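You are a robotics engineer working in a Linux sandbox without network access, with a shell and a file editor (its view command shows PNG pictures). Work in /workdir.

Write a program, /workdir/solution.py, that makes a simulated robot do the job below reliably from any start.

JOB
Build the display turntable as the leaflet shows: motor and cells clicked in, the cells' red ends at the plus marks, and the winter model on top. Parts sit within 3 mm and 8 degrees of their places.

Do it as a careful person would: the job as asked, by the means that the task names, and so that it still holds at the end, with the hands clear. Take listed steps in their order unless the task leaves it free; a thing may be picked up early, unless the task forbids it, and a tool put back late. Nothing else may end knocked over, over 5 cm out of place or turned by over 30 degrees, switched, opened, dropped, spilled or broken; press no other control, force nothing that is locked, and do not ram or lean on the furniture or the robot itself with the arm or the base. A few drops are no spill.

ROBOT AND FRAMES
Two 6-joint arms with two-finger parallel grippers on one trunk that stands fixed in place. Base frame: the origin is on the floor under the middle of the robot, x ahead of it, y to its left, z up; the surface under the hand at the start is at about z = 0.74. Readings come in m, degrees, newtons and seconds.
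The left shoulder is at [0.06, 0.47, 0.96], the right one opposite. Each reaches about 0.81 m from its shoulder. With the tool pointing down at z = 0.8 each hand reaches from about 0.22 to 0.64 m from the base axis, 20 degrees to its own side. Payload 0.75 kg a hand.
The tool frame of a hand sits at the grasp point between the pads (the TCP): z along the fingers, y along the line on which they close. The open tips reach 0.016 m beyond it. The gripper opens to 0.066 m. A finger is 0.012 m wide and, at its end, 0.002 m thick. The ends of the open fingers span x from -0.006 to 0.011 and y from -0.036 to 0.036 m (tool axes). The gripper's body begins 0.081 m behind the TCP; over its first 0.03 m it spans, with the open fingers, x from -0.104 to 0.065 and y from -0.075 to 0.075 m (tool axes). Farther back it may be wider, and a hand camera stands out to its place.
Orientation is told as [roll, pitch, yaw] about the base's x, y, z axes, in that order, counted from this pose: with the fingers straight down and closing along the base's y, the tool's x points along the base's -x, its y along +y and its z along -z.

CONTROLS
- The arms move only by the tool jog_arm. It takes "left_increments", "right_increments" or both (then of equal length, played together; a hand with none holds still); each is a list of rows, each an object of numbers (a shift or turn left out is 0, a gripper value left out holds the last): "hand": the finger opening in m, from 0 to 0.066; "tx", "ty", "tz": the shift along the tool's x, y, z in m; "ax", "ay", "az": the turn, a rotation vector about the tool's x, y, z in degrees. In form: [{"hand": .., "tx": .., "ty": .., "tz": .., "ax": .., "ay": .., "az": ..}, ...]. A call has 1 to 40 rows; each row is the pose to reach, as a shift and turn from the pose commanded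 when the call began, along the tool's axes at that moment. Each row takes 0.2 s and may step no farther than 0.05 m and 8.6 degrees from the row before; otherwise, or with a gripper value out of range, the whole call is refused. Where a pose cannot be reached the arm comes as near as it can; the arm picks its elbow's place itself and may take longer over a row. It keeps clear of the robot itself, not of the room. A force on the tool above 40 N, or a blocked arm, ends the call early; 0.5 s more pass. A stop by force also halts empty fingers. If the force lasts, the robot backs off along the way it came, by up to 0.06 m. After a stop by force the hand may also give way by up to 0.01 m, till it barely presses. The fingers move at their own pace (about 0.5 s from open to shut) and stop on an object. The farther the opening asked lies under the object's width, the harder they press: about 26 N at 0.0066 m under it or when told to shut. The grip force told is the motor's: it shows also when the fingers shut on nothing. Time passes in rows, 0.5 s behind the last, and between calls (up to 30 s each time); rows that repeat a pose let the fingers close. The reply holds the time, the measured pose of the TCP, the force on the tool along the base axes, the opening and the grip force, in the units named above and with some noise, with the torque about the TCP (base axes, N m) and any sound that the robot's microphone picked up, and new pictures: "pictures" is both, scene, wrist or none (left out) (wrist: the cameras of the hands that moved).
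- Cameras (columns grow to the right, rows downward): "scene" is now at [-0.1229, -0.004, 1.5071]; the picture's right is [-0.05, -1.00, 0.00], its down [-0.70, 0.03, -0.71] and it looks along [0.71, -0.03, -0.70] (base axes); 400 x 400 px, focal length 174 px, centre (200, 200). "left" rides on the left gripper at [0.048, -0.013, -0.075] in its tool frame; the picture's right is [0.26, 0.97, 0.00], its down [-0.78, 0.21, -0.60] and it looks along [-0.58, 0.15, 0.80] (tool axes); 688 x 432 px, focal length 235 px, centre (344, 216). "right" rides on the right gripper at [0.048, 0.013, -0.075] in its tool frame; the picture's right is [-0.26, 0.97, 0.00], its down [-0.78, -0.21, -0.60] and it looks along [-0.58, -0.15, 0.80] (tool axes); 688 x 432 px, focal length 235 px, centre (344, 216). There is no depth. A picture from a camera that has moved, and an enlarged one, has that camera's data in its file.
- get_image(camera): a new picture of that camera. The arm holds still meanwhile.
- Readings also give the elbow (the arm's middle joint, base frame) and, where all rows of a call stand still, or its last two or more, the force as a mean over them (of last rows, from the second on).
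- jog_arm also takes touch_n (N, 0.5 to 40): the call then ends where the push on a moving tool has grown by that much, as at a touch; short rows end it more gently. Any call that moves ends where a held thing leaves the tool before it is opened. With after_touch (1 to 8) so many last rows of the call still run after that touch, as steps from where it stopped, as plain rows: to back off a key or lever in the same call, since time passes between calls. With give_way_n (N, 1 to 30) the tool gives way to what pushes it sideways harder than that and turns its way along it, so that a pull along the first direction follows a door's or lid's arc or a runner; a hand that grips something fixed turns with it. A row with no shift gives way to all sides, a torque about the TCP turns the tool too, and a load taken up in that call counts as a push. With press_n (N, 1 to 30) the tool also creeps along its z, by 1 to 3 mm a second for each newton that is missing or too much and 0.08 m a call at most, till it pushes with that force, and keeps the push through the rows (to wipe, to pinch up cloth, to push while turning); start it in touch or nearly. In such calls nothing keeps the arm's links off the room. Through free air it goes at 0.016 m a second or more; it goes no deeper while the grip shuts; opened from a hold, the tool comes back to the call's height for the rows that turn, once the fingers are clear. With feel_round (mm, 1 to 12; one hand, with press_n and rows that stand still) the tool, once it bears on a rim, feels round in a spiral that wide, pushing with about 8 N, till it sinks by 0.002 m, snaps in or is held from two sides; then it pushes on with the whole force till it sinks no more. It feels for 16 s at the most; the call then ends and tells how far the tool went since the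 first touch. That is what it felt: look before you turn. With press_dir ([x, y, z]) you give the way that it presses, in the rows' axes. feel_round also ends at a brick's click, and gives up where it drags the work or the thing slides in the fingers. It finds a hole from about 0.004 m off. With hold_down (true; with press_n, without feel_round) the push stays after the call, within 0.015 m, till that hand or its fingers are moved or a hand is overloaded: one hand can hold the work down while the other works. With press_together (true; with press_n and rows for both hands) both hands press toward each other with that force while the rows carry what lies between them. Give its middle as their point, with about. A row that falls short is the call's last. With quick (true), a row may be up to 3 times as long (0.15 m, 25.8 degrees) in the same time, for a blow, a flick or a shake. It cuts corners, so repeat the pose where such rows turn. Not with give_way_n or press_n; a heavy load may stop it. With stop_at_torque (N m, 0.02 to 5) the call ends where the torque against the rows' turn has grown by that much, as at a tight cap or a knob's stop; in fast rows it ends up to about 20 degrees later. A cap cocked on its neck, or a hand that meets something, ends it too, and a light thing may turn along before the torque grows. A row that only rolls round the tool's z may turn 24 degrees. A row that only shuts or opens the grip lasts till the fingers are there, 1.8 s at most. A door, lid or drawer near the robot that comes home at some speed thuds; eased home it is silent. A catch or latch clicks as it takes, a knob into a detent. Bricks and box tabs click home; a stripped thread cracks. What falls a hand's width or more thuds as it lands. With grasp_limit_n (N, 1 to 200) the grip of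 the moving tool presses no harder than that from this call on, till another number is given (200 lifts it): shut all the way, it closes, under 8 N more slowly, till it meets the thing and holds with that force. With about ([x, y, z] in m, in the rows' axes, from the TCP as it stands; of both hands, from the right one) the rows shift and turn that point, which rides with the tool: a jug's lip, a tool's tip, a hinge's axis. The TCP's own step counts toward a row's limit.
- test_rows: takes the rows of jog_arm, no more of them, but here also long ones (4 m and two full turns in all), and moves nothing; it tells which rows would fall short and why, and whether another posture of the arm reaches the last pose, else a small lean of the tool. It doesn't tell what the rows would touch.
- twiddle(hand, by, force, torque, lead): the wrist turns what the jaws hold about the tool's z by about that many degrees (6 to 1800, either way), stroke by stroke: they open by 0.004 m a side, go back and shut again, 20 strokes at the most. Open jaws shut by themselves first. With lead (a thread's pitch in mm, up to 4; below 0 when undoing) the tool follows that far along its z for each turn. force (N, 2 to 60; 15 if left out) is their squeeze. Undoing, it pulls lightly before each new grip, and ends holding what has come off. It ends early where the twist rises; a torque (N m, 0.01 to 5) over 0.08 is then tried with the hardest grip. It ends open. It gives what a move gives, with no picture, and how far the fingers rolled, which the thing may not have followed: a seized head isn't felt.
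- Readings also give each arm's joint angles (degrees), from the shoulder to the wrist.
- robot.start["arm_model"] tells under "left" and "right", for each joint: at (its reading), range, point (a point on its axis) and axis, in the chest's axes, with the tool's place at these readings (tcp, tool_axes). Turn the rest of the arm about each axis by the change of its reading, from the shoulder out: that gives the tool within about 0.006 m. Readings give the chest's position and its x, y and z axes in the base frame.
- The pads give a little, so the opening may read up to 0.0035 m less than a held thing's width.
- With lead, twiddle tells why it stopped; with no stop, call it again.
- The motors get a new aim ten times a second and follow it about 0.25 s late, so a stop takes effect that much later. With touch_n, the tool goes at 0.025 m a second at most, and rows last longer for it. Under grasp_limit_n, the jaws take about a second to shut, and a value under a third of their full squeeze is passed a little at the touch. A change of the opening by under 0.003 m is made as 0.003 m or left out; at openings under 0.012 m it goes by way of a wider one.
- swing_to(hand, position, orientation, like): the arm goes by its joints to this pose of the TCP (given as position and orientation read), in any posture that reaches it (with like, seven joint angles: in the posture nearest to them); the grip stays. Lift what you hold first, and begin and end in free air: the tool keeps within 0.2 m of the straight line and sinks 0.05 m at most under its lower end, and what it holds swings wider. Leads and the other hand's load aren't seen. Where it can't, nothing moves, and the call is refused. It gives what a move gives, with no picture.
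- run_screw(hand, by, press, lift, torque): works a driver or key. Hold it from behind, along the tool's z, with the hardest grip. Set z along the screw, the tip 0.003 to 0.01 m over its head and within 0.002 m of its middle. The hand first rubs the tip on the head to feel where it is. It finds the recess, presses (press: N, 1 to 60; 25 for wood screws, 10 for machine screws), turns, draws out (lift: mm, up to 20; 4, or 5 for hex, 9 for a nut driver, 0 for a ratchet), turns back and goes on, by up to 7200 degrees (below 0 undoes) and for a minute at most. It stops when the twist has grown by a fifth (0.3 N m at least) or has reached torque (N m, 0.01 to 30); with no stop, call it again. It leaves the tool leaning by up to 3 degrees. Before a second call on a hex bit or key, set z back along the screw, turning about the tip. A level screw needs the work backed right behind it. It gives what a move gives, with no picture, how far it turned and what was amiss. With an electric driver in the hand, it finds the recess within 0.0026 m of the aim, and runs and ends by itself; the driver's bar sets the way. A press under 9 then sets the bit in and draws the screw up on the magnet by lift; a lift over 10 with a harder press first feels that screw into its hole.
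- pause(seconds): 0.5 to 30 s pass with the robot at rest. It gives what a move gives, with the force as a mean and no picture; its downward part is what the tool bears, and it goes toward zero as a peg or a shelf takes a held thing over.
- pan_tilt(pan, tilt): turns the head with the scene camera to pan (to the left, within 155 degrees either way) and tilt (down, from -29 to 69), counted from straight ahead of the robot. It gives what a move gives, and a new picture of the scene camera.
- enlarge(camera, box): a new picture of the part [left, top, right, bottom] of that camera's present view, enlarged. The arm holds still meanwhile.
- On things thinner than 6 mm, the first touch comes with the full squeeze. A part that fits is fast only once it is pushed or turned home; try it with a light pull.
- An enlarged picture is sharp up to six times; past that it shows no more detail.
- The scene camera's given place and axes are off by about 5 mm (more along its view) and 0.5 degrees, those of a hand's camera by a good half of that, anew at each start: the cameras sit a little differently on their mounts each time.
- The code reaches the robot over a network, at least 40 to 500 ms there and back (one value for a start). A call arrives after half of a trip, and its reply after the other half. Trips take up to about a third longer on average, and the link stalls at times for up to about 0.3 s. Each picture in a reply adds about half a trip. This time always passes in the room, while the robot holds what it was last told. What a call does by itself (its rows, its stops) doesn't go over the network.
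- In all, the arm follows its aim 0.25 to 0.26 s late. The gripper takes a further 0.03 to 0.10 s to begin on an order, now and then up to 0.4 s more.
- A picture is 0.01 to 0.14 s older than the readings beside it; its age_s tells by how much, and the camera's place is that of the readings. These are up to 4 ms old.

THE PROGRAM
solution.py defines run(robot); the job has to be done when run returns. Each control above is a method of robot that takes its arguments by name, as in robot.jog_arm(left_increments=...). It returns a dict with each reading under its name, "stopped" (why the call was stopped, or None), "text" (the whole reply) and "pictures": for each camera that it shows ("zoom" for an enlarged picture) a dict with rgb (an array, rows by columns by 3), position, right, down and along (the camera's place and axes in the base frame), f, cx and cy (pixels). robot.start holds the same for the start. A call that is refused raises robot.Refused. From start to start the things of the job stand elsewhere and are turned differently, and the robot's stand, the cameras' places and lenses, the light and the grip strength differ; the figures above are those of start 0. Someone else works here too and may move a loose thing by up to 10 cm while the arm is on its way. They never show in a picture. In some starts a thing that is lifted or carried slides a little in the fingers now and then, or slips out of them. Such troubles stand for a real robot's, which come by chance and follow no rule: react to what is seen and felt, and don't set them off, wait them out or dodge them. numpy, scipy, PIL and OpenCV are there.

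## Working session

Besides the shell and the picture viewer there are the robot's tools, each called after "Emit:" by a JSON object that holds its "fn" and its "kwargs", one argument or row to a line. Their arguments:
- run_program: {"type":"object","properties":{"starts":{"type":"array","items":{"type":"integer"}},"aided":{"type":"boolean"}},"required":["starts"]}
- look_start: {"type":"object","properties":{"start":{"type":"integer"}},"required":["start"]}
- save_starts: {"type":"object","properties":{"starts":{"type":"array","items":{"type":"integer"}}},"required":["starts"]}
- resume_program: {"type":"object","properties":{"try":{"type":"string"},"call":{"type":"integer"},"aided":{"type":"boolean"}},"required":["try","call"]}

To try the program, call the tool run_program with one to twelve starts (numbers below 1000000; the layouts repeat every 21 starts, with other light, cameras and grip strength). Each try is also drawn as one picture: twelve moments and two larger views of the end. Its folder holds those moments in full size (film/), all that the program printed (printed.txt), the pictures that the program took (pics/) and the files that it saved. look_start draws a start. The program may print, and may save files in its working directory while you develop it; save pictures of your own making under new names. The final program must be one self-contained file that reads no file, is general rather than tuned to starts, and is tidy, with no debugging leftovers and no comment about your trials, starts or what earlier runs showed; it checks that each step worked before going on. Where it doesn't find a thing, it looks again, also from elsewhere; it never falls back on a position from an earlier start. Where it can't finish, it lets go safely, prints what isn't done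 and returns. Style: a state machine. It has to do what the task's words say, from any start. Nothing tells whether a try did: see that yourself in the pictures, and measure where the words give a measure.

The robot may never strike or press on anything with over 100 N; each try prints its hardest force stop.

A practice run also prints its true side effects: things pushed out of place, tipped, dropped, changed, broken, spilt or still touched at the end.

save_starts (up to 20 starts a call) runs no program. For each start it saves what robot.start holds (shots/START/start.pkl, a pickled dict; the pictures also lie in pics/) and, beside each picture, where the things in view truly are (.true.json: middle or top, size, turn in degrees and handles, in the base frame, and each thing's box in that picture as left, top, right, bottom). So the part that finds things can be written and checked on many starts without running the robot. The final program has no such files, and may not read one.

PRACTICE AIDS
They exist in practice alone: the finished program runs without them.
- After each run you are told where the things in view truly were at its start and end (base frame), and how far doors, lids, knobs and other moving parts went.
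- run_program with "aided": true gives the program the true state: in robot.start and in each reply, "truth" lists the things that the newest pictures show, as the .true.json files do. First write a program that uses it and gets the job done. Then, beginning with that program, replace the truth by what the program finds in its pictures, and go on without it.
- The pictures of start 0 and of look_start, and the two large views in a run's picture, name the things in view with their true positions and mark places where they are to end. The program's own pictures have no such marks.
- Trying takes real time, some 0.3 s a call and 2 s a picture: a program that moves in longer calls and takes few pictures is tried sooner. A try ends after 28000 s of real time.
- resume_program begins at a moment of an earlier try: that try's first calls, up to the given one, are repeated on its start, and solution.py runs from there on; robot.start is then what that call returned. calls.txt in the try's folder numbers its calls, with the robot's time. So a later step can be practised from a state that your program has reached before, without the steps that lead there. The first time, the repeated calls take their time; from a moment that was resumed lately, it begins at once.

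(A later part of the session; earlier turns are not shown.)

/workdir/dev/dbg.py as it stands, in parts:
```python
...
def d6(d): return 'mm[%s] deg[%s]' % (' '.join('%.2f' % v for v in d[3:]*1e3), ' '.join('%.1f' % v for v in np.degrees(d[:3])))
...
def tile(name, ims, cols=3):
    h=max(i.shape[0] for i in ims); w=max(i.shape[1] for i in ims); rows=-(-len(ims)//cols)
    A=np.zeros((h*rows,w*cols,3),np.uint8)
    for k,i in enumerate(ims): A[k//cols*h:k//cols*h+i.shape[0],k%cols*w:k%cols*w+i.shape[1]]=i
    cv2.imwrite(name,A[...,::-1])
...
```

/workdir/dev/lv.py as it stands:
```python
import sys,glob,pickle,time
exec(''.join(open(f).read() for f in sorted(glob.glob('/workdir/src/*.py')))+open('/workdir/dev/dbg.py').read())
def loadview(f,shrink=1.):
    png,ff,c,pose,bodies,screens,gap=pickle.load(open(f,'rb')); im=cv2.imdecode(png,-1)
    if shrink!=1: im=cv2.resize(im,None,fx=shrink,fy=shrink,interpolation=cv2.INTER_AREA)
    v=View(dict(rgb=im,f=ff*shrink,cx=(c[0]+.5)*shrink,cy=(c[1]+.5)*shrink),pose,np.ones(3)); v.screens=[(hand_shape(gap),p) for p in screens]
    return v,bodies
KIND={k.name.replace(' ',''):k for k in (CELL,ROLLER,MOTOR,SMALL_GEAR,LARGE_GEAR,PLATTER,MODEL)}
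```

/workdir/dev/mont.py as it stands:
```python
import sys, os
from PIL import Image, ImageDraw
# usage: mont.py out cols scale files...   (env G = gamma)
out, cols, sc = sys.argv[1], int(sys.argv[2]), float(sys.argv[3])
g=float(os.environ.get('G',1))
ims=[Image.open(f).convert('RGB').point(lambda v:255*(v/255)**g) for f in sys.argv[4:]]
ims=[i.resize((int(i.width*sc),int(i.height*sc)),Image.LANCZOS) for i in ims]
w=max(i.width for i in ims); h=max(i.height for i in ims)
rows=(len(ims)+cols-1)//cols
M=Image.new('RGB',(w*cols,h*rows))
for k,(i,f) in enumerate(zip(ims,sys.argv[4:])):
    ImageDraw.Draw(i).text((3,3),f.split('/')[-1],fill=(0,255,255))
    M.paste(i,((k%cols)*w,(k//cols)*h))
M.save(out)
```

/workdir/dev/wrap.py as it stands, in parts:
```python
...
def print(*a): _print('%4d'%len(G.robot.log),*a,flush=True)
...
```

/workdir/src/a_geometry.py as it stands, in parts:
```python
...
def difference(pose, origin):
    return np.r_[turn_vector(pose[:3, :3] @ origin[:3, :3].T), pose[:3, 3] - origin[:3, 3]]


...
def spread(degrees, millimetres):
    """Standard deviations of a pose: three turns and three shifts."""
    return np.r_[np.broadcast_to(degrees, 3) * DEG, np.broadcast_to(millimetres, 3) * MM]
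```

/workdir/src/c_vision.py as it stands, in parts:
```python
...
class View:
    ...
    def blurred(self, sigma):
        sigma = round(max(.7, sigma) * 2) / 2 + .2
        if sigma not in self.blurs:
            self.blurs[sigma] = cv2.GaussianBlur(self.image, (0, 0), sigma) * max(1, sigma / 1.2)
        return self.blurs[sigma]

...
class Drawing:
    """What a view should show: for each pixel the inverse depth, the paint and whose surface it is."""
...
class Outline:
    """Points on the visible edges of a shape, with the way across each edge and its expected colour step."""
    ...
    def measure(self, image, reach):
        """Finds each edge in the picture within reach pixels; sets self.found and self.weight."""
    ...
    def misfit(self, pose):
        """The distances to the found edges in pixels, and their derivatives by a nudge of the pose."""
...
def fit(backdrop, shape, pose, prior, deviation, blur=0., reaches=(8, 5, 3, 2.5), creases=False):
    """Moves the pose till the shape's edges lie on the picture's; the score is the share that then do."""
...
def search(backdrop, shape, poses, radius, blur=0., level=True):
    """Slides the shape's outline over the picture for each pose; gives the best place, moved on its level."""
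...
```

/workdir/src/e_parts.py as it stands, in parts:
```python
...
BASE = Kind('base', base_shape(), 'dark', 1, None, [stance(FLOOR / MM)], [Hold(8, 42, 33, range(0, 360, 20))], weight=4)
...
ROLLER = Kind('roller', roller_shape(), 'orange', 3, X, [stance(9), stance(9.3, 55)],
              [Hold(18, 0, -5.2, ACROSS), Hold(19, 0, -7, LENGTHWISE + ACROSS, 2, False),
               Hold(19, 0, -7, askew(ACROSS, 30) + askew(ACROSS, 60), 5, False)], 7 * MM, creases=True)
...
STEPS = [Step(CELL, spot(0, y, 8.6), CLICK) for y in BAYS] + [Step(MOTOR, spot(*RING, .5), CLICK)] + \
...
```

View /workdir/start0/pics/000_scene.png

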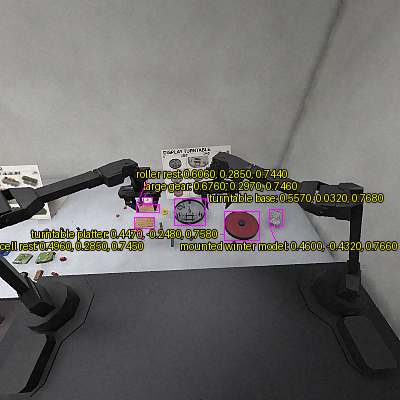

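```bash
cd /workdir; cut -c1-260 runs/017_start4/printed.txt | sed -n '120,330p' | grep -v '  base \| sink mm.*| [0-9]$' | cut -c1-230
```

```text
 379     loose motor 0.76 0.80 mm[0.34 0.28 -0.00] deg[-0.0 0.0 0.0] z 8.0
 388 SEAT t=573/518
 393     held motor 0.74 mm[1.10 0.01 0.05] deg[0.0 5.8 -0.0] gap 22.4
 394 seat: the base is not where it was
 394 RECOVER t=578/528
 395 SET_DOWN t=581/531
 397       HEARD pop
 410 set_down: something is under the motor
 410 RECOVER t=603/562
 414 SURVEY t=609/568
 424     platter 0.94 model 0.96 large gear 0.96 roller 0.90 roller 0.79 roller 0.75 small gear 0.91 motor 0.80
 424 CHOOSE t=613/586
 424 FETCH t=613/586 motor left seat cost 0.2 pitch 0 [400.7 173.9 747.8 | -0.0 -0.0 -0.0]
 426     loose motor 0.64 0.63 0.65 0.61 0.35 0.53 mm[-6.17 -3.13 0.00] deg[-0.0 0.0 -0.0] z 8.0
 432     loose motor 0.49 0.63 0.49 0.62 0.38 0.39 mm[0.96 1.61 6.19] deg[-2.9 -6.7 -2.5] z 14.2
 445 SEAT t=653/611
 449     held motor 0.70 mm[2.06 0.13 -1.27] deg[0.7 3.8 -0.0] gap 22.8
 458     held motor 0.74 mm[1.82 0.04 -0.23] deg[0.3 4.9 -0.0] gap 22.8
 465     held motor 0.66 mm[-0.88 -0.00 0.63] deg[0.3 -1.7 -0.0] gap 22.8
 469     held motor 0.70 mm[-0.52 -0.04 0.24] deg[0.2 -1.2 -0.0] gap 22.8
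 491     sink mm[0.69 -0.51 -1.15] deg[-0.5 -0.2 0.1] F [-5.8  6.2 15.2] | -1.8,-1.6,13.9 -1.5,-0.9,14.3 -1.3,-0.9,14.3 -1.3,-0.9,14.3 -0.7,-0.2,14.3 0.1,-1.3,11.8 -0.8,-1.0,11.1 -0.9,-0.9,10.9 -1.2,-1.2,10.7 -1.7,-1.5,10.7 -1.6,-
 492     press 8 dz 0.0 F [ 1.  -0.3 10.3]
 493     press 14 dz 0.1 F [ 3.6 -2.4 11.3]
 494     press 22 dz -0.2 F [ 5.2 -6.6 12.9]
 495     press 32 dz -1.2 F [ 7.5 -7.4 18. ]
 496     press 45 dz -0.3 F [ 11.2 -11.5  30.3]
 500 CHECK t=713/682
 503     sits motor True 0.75 mm[1.94 0.92 -1.86] deg[1.3 -2.2 1.7]
 503 CHOOSE t=714/684
 503 FETCH t=714/685 large gear left seat cost 2.1 pitch -16 [568.1 154.9 737.7 | -1.2 4.5 1.2]
 506     loose large gear 0.59 0.96 mm[-3.19 1.61 4.34] deg[1.9 -2.1 1.0] z 2.0
 508     loose large gear 0.94 0.92 mm[-0.08 0.39 -0.01] deg[-0.0 -0.0 -0.0] z 2.0
 519 SEAT t=732/700
 524     held large gear 0.81 mm[1.42 -0.11 -0.98] deg[0.0 -0.4 -0.0] gap 16.7
 528     held large gear 0.88 mm[-0.02 -0.04 0.14] deg[0.1 -0.2 -0.0] gap 16.7
 546     sink mm[1.19 -1.77 31.93] deg[-0.8 -0.4 -0.2] F [-2.1  3.2  8.8] | -1.3,0.0,37.1 -1.2,-0.1,37.1 -1.1,-0.2,37.1 0.2,-1.6,37.5 -1.9,-1.0,37.1 0.8,0.4,37.3 -1.3,-1.2,36.9 -1.3,-1.0,36.8 -0.5,-0.0,36.6 1.2,-0.1,34.8 -0.4,0.6,
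 548     held large gear 0.90 mm[0.10 -0.04 -0.03] deg[0.1 0.4 -0.0] gap 16.7
 552     held large gear 0.87 mm[0.01 -0.02 -0.04] deg[0.1 0.1 -0.0] gap 16.7
 565     sink mm[0.42 -1.31 31.46] deg[0.2 0.6 0.1] F [-2.4  1.9 11. ] | 0.8,-2.7,41.5 -1.2,-1.8,40.6 -1.5,-1.3,40.4 -1.5,-1.3,40.4 -1.4,-1.2,40.3 -0.6,-0.3,40.3 0.1,-0.8,35.8 0.5,-1.3,33.5 1.2,-2.2,32.0 0.2,-1.3,31.5 0.3,-1.2,31.
 567     held large gear 0.86 mm[-0.01 -0.02 -0.08] deg[0.0 -0.4 -0.0] gap 16.7
 576     sink mm[0.26 -2.06 31.39] deg[0.3 0.5 0.1] F [-0.9  0.9  9.6] | -0.2,-2.8,37.7 0.2,-0.7,37.2 0.3,-0.4,33.7 1.2,-2.1,32.3 -0.6,-0.9,31.6 0.2,-2.0,31.5 0.3,-2.1,31.5 0.3,-2.1,31.4
 578     held large gear 0.85 mm[0.22 -0.04 -0.13] deg[0.0 1.1 0.0] gap 16.7
 581     held large gear 0.87 mm[-0.13 0.02 0.13] deg[0.1 -0.3 -0.0] gap 16.7
 594     sink mm[-0.50 -1.65 24.72] deg[-0.4 -0.2 -0.3] F [-6.3  6.7 17.7] | -0.0,0.1,39.7 0.4,-0.1,36.6 -0.8,-1.0,33.4 -1.0,-0.1,31.0 -0.1,-1.1,30.3 0.1,-1.2,30.2 0.7,-2.0,29.2 -0.7,-1.2,27.5 -0.8,-1.2,25.6 -0.8,-1.4,25.1 -0.7,-1
 596     held large gear 0.82 mm[2.35 -0.11 -1.27] deg[0.3 12.9 -0.2] gap 16.7
 608     held large gear 0.92 mm[0.12 -0.07 -0.17] deg[0.2 0.9 -0.1] gap 16.7
 628     sink mm[-0.39 -2.72 31.11] deg[-0.1 0.5 -0.3] F [-2.5  1.6 10.8] | -2.5,-0.8,41.2 -2.4,-0.8,41.4 0.2,-1.4,42.6 -1.8,-1.0,41.7 -0.3,-1.8,42.8 -1.7,-1.5,42.5 -1.8,-0.7,42.0 -1.3,-0.5,42.3 -2.2,-1.3,42.4 -1.7,-1.5,42.8 -0.4,
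 629     held large gear 0.90 mm[0.19 -0.04 -0.32] deg[-0.0 0.8 0.0] gap 16.7
 641     held large gear 0.91 mm[-0.04 -0.01 0.12] deg[0.1 0.4 -0.0] gap 16.7
 664     sink mm[0.63 -3.46 30.89] deg[-0.4 -0.2 0.0] F [ 0.7 -0.1 10. ] | -0.5,-2.9,43.3 -0.2,-1.9,43.4 -0.5,-1.7,43.2 -0.6,-1.6,43.3 -0.3,-1.3,43.0 -2.1,0.5,42.0 -0.8,-1.3,43.4 -0.9,-0.7,43.2 -1.5,-1.5,43.5 -1.5,-1.6,43.7 -1.3,-
 665     held large gear 0.92 mm[0.59 0.04 -0.61] deg[-0.0 4.1 0.0] gap 16.7
 669     held large gear 0.98 mm[-0.16 0.00 0.40] deg[-0.0 -0.0 0.0] gap 16.7
 689     sink mm[-0.17 -4.13 30.89] deg[-0.9 0.2 -0.1] F [-1.1  2.   9.8] | -2.9,0.2,35.4 -2.1,-1.6,36.7 -1.7,-1.2,36.9 -0.3,-0.9,37.2 -0.2,-1.0,37.4 -2.8,-1.8,36.9 -1.9,-3.5,38.2 -1.5,-2.4,38.0 -1.6,-1.6,37.7 -0.9,-2.7,38.9 -1.3,
 690     held large gear 0.92 mm[0.04 0.01 -0.16] deg[0.0 -0.0 -0.0] gap 16.7
 702     held large gear 0.98 mm[-0.07 0.03 0.24] deg[-0.1 -0.0 0.1] gap 16.7
 714     held large gear 0.97 mm[-0.01 -0.00 0.03] deg[-0.0 -0.0 0.0] gap 16.7
 726     held large gear 0.99 mm[0.01 -0.02 -0.05] deg[-0.0 0.2 0.0] gap 16.7
 754     sink mm[-0.09 -3.31 31.03] deg[-1.3 -0.3 -0.2] F [-2.8  3.4 10.3] | -1.8,-1.2,39.2 -2.1,-1.6,39.5 -2.4,-3.1,39.7 -2.3,-3.9,40.1 -2.1,-3.8,40.1 -1.7,-3.2,40.1 -1.7,-3.2,39.8 -1.1,-2.6,39.6 -3.3,-3.8,38.7 -1.0,-2.6,38.9 -1.
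 755     held large gear 0.92 mm[0.06 -0.00 -0.17] deg[-0.0 -0.1 0.0] gap 16.7
 767     held large gear 0.99 mm[0.20 0.01 -0.08] deg[0.0 1.1 -0.0] gap 16.7
 779     held large gear 1.00 mm[-0.01 0.00 0.07] deg[-0.0 -0.1 0.0] gap 16.7
 798     sink mm[1.43 -3.52 34.26] deg[-0.8 0.1 0.7] F [-1.3 -0.2  9.7] | -1.4,-2.0,39.6 -1.0,-1.6,39.6 -2.3,-2.4,39.2 -1.0,-2.3,40.0 -1.2,-1.7,39.3 0.4,-2.4,40.1 0.3,-2.4,40.0 -1.2,-1.4,39.1 -1.0,-2.7,39.8 -1.2,-3.5,40.3 -1.7,-2.
 799     held large gear 0.95 mm[2.72 -0.01 1.64] deg[-0.1 3.6 0.1] gap 16.3
 811     held large gear 0.98 mm[-0.14 -0.02 0.29] deg[-0.1 -0.2 0.1] gap 16.3
 823     held large gear 0.97 mm[0.00 0.02 -0.01] deg[-0.0 -0.0 0.0] gap 16.3
 844     sink mm[1.57 -0.36 0.05] deg[-0.6 -0.3 0.2] F [-9.   9.6 19.2] | 1.8,-0.7,41.7 -0.2,-1.2,40.9 0.6,-0.6,41.0 0.6,-0.5,41.0 -0.7,-1.1,37.4 -1.5,-1.6,37.1 0.3,0.0,37.3 0.4,0.4,34.5 -1.1,0.6,31.1 0.2,1.0,27.1 0.2,1.0,24.7 -0.
 846 CHECK t=1070/1131
 849     sits large gear True 0.94 mm[-1.47 -0.50 0.95] deg[-0.3 0.6 0.9]
 849 CHOOSE t=1071/1134
 849 choose: the small gear cannot be taken where it lies
 849 RECOVER t=1071/1136
 849 SURVEY t=1071/1136
 859     platter 0.92 model 0.91 roller 0.94 roller 0.79 roller 0.78 small gear 0.91
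 859 CHOOSE t=1082/1157
 859 choose: the small gear cannot be taken where it lies
 859 RECOVER t=1082/1159
 859 SURVEY t=1082/1159
 868     platter 0.92 model 0.90 roller 0.94 roller 0.89 roller 0.73 small gear 0.91
 868 CHOOSE t=1082/1176
 868 choose: the small gear cannot be taken where it lies
 868 RECOVER t=1082/1177
 868 SURVEY t=1082/1177
 877     platter 0.92 model 0.91 roller 0.95 roller 0.77 roller 0.75 small gear 0.91
 877 CHOOSE t=1082/1194
 877 choose: the small gear cannot be taken where it lies
 877 RECOVER t=1082/1195
 877 SURVEY t=1082/1195
 886     platter 0.94 model 0.91 roller 0.94 roller 0.81 roller 0.75 small gear 0.91
 886 CHOOSE t=1082/1213
 886 choose: the small gear cannot be taken where it lies
 886 RECOVER t=1082/1215
 886 SURVEY t=1082/1215
 895     platter 0.93 model 0.90 roller 0.93 roller 0.78 roller 0.75 small gear 0.91
 895 CHOOSE t=1082/1232
 895 choose: the small gear cannot be taken where it lies
 895 RECOVER t=1082/1234
 895 SURVEY t=1082/1234
 904     platter 0.92 model 0.90 roller 0.95 roller 0.80 roller 0.75 small gear 0.91
 904 CHOOSE t=1082/1251
 904 choose: the small gear cannot be taken where it lies
 904 RECOVER t=1082/1253
 904 SURVEY t=1082/1253
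 913     platter 0.93 model 0.91 roller 0.94 roller 0.79 roller 0.76 small gear 0.91
 913 CHOOSE t=1082/1269
 913 choose: the small gear cannot be taken where it lies
 913 RECOVER t=1082/1271
 913 SURVEY t=1082/1271
 922     platter 0.92 model 0.90 roller 0.95 roller 0.82 roller 0.76 small gear 0.93
 922 CHOOSE t=1082/1289
 922 FETCH t=1082/1289 small gear left seat cost 0.0 pitch 0 [306.3 188.3 738.0 | -3.1 7.9 4.6]
 924     loose small gear 0.84 0.95 mm[-5.82 -1.95 0.02] deg[0.0 -0.0 0.0] z -1.7
 929     loose small gear 0.62 0.94 mm[-0.18 0.89 1.82] deg[3.0 -7.8 -3.0] z 0.1
 937 SEAT t=1201/1308
 941     held small gear 0.81 mm[1.81 -0.03 -1.50] deg[-0.2 1.4 0.0] gap 12.6
 944     held small gear 0.81 mm[0.08 -0.01 -0.14] deg[-0.1 0.4 0.0] gap 12.6
 956     sink mm[-0.63 0.64 1.93] deg[0.3 0.6 -0.1] F [-8.5  7.3 20.5] | -1.0,-0.0,21.5 -0.5,-0.5,21.6 1.7,0.9,18.2 -0.2,1.0,17.4 -1.3,0.5,12.6 -0.9,0.7,8.4 -1.0,0.7,4.0 -1.0,0.7,2.8 -0.8,0.6,2.2 -0.7,0.7,1.9 -0.6,0.6,1.9
 959 CHECK t=1225/1343
 962     sits small gear True 0.84 mm[-0.89 -0.39 2.30] deg[-2.5 4.2 -0.2]
 962 CHOOSE t=1227/1346
 962 FETCH t=1227/1347 roller left seat cost 2.0 pitch 0 [523.9 365.9 748.7 | 0.0 0.0 -104.2]
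 965     loose roller 0.87 0.87 mm[0.33 4.46 -0.01] deg[0.0 -0.0 -5.5] z 8.9
 976     loose roller 0.84 0.83 mm[0.06 -0.04 -0.01] deg[0.0 -0.0 0.1] z 8.8
 992 SEAT t=1267/1374
 996     held roller 0.07 0.66 0.65 0.67 0.09 0.08 0.65 0.15 mm[-0.26 0.07 -0.72] deg[0.0 0.6 -0.1] gap 16.3
1008     held roller 0.07 0.05 0.65 0.67 0.08 0.08 0.48 0.17 mm[0.06 0.03 -0.11] deg[0.0 -0.1 -0.2] gap 16.3
1012     held roller 0.10 0.05 0.69 0.68 0.11 0.08 0.69 0.20 mm[-0.09 0.02 0.21] deg[0.0 0.3 -0.1] gap 16.3
1017     sink mm[-0.03 0.37 14.15] deg[-0.6 -0.2 0.5] F [-7.3  6.6 19.2] | 1.2,-0.1,15.2 -0.4,0.6,14.5 -0.1,0.5,14.3 -0.0,0.4,14.1
1018     held roller 0.10 0.01 0.67 0.65 0.09 0.09 0.52 0.18 mm[0.03 -0.01 -0.08] deg[-0.0 -0.1 -0.1] gap 16.3
1022     sink mm[0.13 0.58 14.76] deg[-0.7 -0.2 0.4] F [-8.8  9.2 18.4] | 0.0,0.8,14.7 0.0,0.7,14.8 0.1,0.6,14.8
1023     held roller 0.08 0.00 0.67 0.66 0.08 0.08 0.49 0.13 mm[0.02 0.02 -0.04] deg[0.0 -0.0 -0.1] gap 16.3
1042     sink mm[-0.09 -2.55 13.36] deg[-0.3 1.0 0.5] F [-0.8  0.3 12. ] | -0.6,1.4,14.8 -0.5,0.1,15.3 1.0,-4.6,14.6 -0.5,-4.1,14.6 -0.5,-4.0,14.6 -0.5,-3.9,14.6 -0.8,-3.5,14.7 -0.8,-3.2,14.7 -0.8,-3.3,14.7 -0.8,-3.2,14.7 -0.8,-3.
1043     held roller 0.08 0.05 0.65 0.61 0.10 0.08 0.64 0.18 mm[-0.01 0.02 -0.05] deg[0.0 0.1 -0.1] gap 16.3
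1050     held roller 0.08 0.04 0.66 0.64 0.07 0.08 0.69 0.19 mm[-0.05 -0.00 0.11] deg[0.0 0.3 -0.0] gap 16.3
1069     sink mm[-0.50 -1.99 2.86] deg[-0.5 -0.2 -0.5] F [-11.3   9.6  21.1] | -0.7,-1.4,15.1 -0.7,-1.4,15.1 -0.7,-1.4,15.1 -0.8,-1.4,15.1 -0.8,-1.4,15.1 -0.8,-1.4,15.1 -0.8,-1.4,15.1 -0.8,-1.4,15.2 -3.0,0.2,12.3 -1.5,-0.3,12.4 -1
1072 CHECK t=1350/1553
1075     sits roller True 0.79 mm[-0.04 -0.70 1.22] deg[0.8 0.1 -0.1]
1075 CHOOSE t=1351/1555
1075 FETCH t=1351/1556 roller left seat cost 9.5 pitch 8 [549.9 298.8 748.7 | 0.0 -0.0 100.6]
1078     loose roller 0.86 0.86 mm[0.24 2.69 -0.00] deg[0.0 0.0 -4.1] z 8.5
1085     loose roller 0.79 0.82 0.81 0.82 0.20 0.51 mm[0.04 0.05 0.56] deg[0.0 -0.0 179.9] z 9.0
1103 SEAT t=1394/1581
1107     held roller 0.82 mm[0.30 0.03 -0.96] deg[0.0 0.2 -0.3] gap 16.7
1108 seat: the base is not where it was
1108 RECOVER t=1402/1590
1109 SET_DOWN t=1405/1592
1126 CHOOSE t=1426/1610
1126 FETCH t=1426/1611 roller left seat cost 1.5 pitch 0 [280.0 200.0 749.2 | 0.0 0.0 135.0]
1128     loose roller 0.77 0.87 0.85 0.86 0.21 0.55 mm[-0.02 -0.58 -0.01] deg[0.0 -0.0 -179.4] z 9.0
1131     loose roller 0.71 0.82 0.70 0.80 0.30 0.49 mm[-0.03 0.03 -0.04] deg[-0.0 -0.0 -0.5] z 8.9
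1146 SEAT t=1451/1632
1150     held roller 0.82 mm[-0.46 0.09 0.61] deg[-0.0 0.5 -0.2] gap 16.7
1159     held roller 0.09 0.05 0.74 0.75 0.21 0.09 0.20 0.12 mm[-0.03 0.05 0.08] deg[-0.0 0.1 -0.2] gap 16.7
1164     sink mm[-0.52 -0.45 12.38] deg[-0.3 0.5 0.4] F [-6.1 10.3 19.9] | -0.7,-0.2,12.6 -0.7,-0.3,12.5 -0.7,-0.4,12.5 -0.5,-0.5,12.4
```

```bash
cd /workdir; ls runs/017_start4/*nobase*; python3 dev/mont.py /tmp/m.png 2 1 $(ls runs/017_start4/o*nobase*.jpg | head -4); grep -A1 'HEARD snap' runs/017_start4/printed.txt | cut -c1-600; tail -30 runs/017_start4/printed.txt | cut -c1-200
```

```text
runs/017_start4/o027_394_nobase.jpg
runs/017_start4/o088_1108_nobase.jpg
runs/017_start4/v027_394_nobase.pkl
runs/017_start4/v088_1108_nobase.pkl
 216       HEARD snap
 219     sink mm[-0.30 0.09 0.40] deg[0.8 0.0 0.2] F [-6.6  9.6 18.8] | 0.1,1.1,18.0 -1.6,0.3,17.4 -0.0,-1.4,17.7 0.3,2.3,17.5 0.7,0.5,17.8 -0.9,-0.7,17.8 -1.1,0.6,17.4 1.2,1.0,18.5 0.7,0.6,18.5 -0.1,0.1,18.3 -0.7,-0.7,14.6 1.1,0.6,14.3 0.9,-0.7,11.7 0.6,-0.1,8.6 0.1,0.3,7.2 -0.1,0.2,5.8 -0.4,0.3,4.7 -0.4,0.2,4.5 -0.4,0.4,2.7 -0.5,0.4,0.6 -0.4,0.2,0.5 -0.4,0.2,0.5 -0.3,0.1,0.4
--
 299       HEARD snap
 303     sink mm[0.06 0.26 1.18] deg[0.7 0.2 0.0] F [-4.6  7.9 14.3] | 0.1,-1.9,17.5 -1.3,1.2,15.1 0.3,-2.2,15.3 0.1,0.9,14.6 -0.3,-3.1,15.2 0.9,-0.8,14.6 0.2,0.6,14.3 0.4,0.2,12.2 -0.8,1.3,8.1 -0.4,0.6,6.1 -0.2,0.5,5.2 -0.2,0.4,5.0 -0.3,0.4,2.2 -0.1,0.4,1.6 -0.0,0.3,1.6 -0.1,0.2,1.4 0.1,0.3,1.2
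--
 354       HEARD snap
 354     press 22 dz -1.0 F [ 3.6 -4.8 17.1]
1553 CHECK t=1942/2181
1555     sits platter False 0.09 mm[0.26 -0.60 -4.86] deg[2.9 0.6 -1.0]
1555 check: the platter does not sit in its place
1555 RECOVER t=1943/2183
1560 SURVEY t=1949/2186
1570 survey: the base is not found
1570 RECOVER t=1954/2203
1570 SURVEY t=1954/2203
1579 survey: the base is not found
1579 RECOVER t=1954/2221
1579 SURVEY t=1954/2221
1588 survey: the base is not found
1588 RECOVER t=1954/2240
1588 SURVEY t=1954/2240
1597 survey: the base is not found
1597 RECOVER t=1954/2259
1597 SURVEY t=1954/2259
1606 survey: the base is not found
1606 RECOVER t=1954/2279
1606 SURVEY t=1954/2279
1615 survey: the base is not found
1615 RECOVER t=1954/2298
1615 SURVEY t=1954/2298
1624 survey: the base is not found
1624 RECOVER t=1954/2317
1624 SURVEY t=1954/2317
1633 survey: the base is not found
1633 GIVE_UP t=1954/2338
1633 Not done: platter, model
1633 END troubles 25 done 8 real 2338
```

View /tmp/m.png

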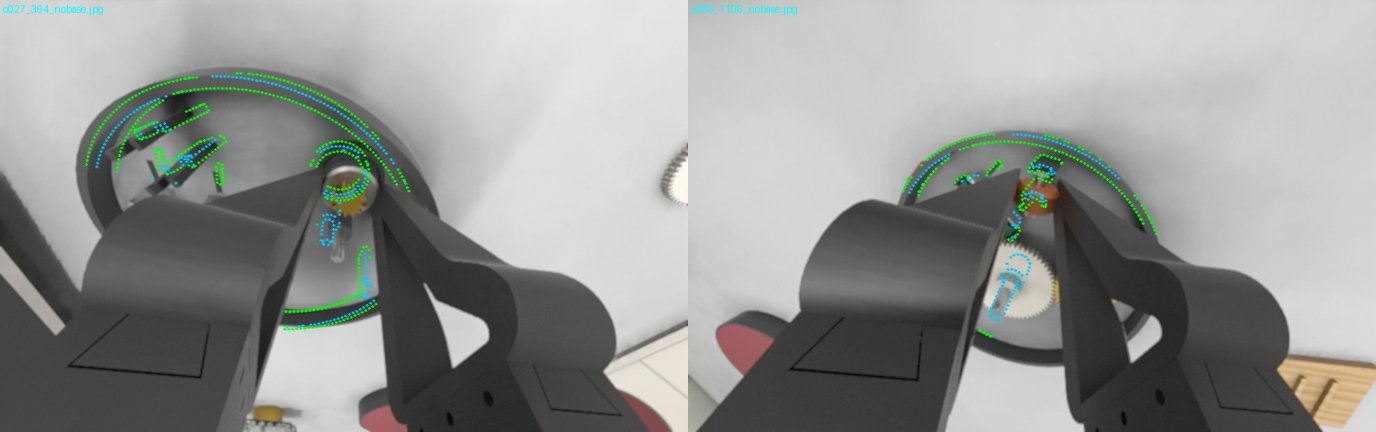

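```bash
cd /workdir; cat > dev/t3.py <<'EOF'
exec(open('/workdir/dev/lv.py').read())
v,b=loadview('runs/017_start4/v088_1108_nobase.pkl'); base=b[0]
held=loadview(glob.glob('runs/017_start4/v*_1107_heldroller.pkl')[0])[1][0]
carried=[(ROLLER.shape,v.pose@v.screens[0][1]@held)]
seated=lambda p:[(s.kind.shape,p@s.seat) for s in STEPS[:6]]
ims=[]
for mode in ('search','direct'):
    pose=base
    if mode=='search':
        s=search(Drawing(v,seated(base)+carried),BASE.shape,[base],.012); pose=s.pose; print(s.score,d6(difference(pose,base)))
    for _ in range(2):
        sg=fit(Drawing(v,seated(pose)+carried),BASE.shape,pose,pose,spread(5,15)); pose=sg.pose; print(mode,sg.score,sg.count,d6(difference(pose,base)))
    print(np.sqrt(np.diag(sg.covariance))/spread(1,1))
    o=Outline(Drawing(v,seated(pose)+carried),BASE.shape,pose); o.measure(v.blurred(0),3); good=(np.abs(o.misfit(pose)[0])<1.2)&(o.weight>.15)
    im=cv2.resize(v.image.clip(0,255).astype(np.uint8)[110:380,190:490],None,fx=3,fy=3,interpolation=cv2.INTER_CUBIC)
    for p,g in zip(o.pixels,good): cv2.circle(im,tuple(np.round((p-(190,110)+.5)*3).astype(int)),2,(0,255,0) if g else (255,0,0),-1)
    ims.append(im)
tile('/tmp/m.png',ims,2)
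EOF
python3 dev/t3.py
```

```text
0.3904266449538962 mm[0.99 -2.46 0.00] deg[0.0 0.0 0.0]
search 0.6439024390243903 205 mm[-0.31 -0.33 -0.16] deg[-0.3 -0.2 -0.2]
search 0.6586538461538461 208 mm[-0.31 -0.38 -0.22] deg[-0.4 -0.2 -0.3]
[0.32 0.17 0.15 0.08 0.16 0.39]
direct 0.6618357487922706 207 mm[-0.30 -0.37 -0.14] deg[-0.3 -0.2 -0.3]
direct 0.6456310679611651 206 mm[-0.29 -0.35 -0.07] deg[-0.3 -0.2 -0.3]
[0.33 0.17 0.17 0.08 0.16 0.38]
```

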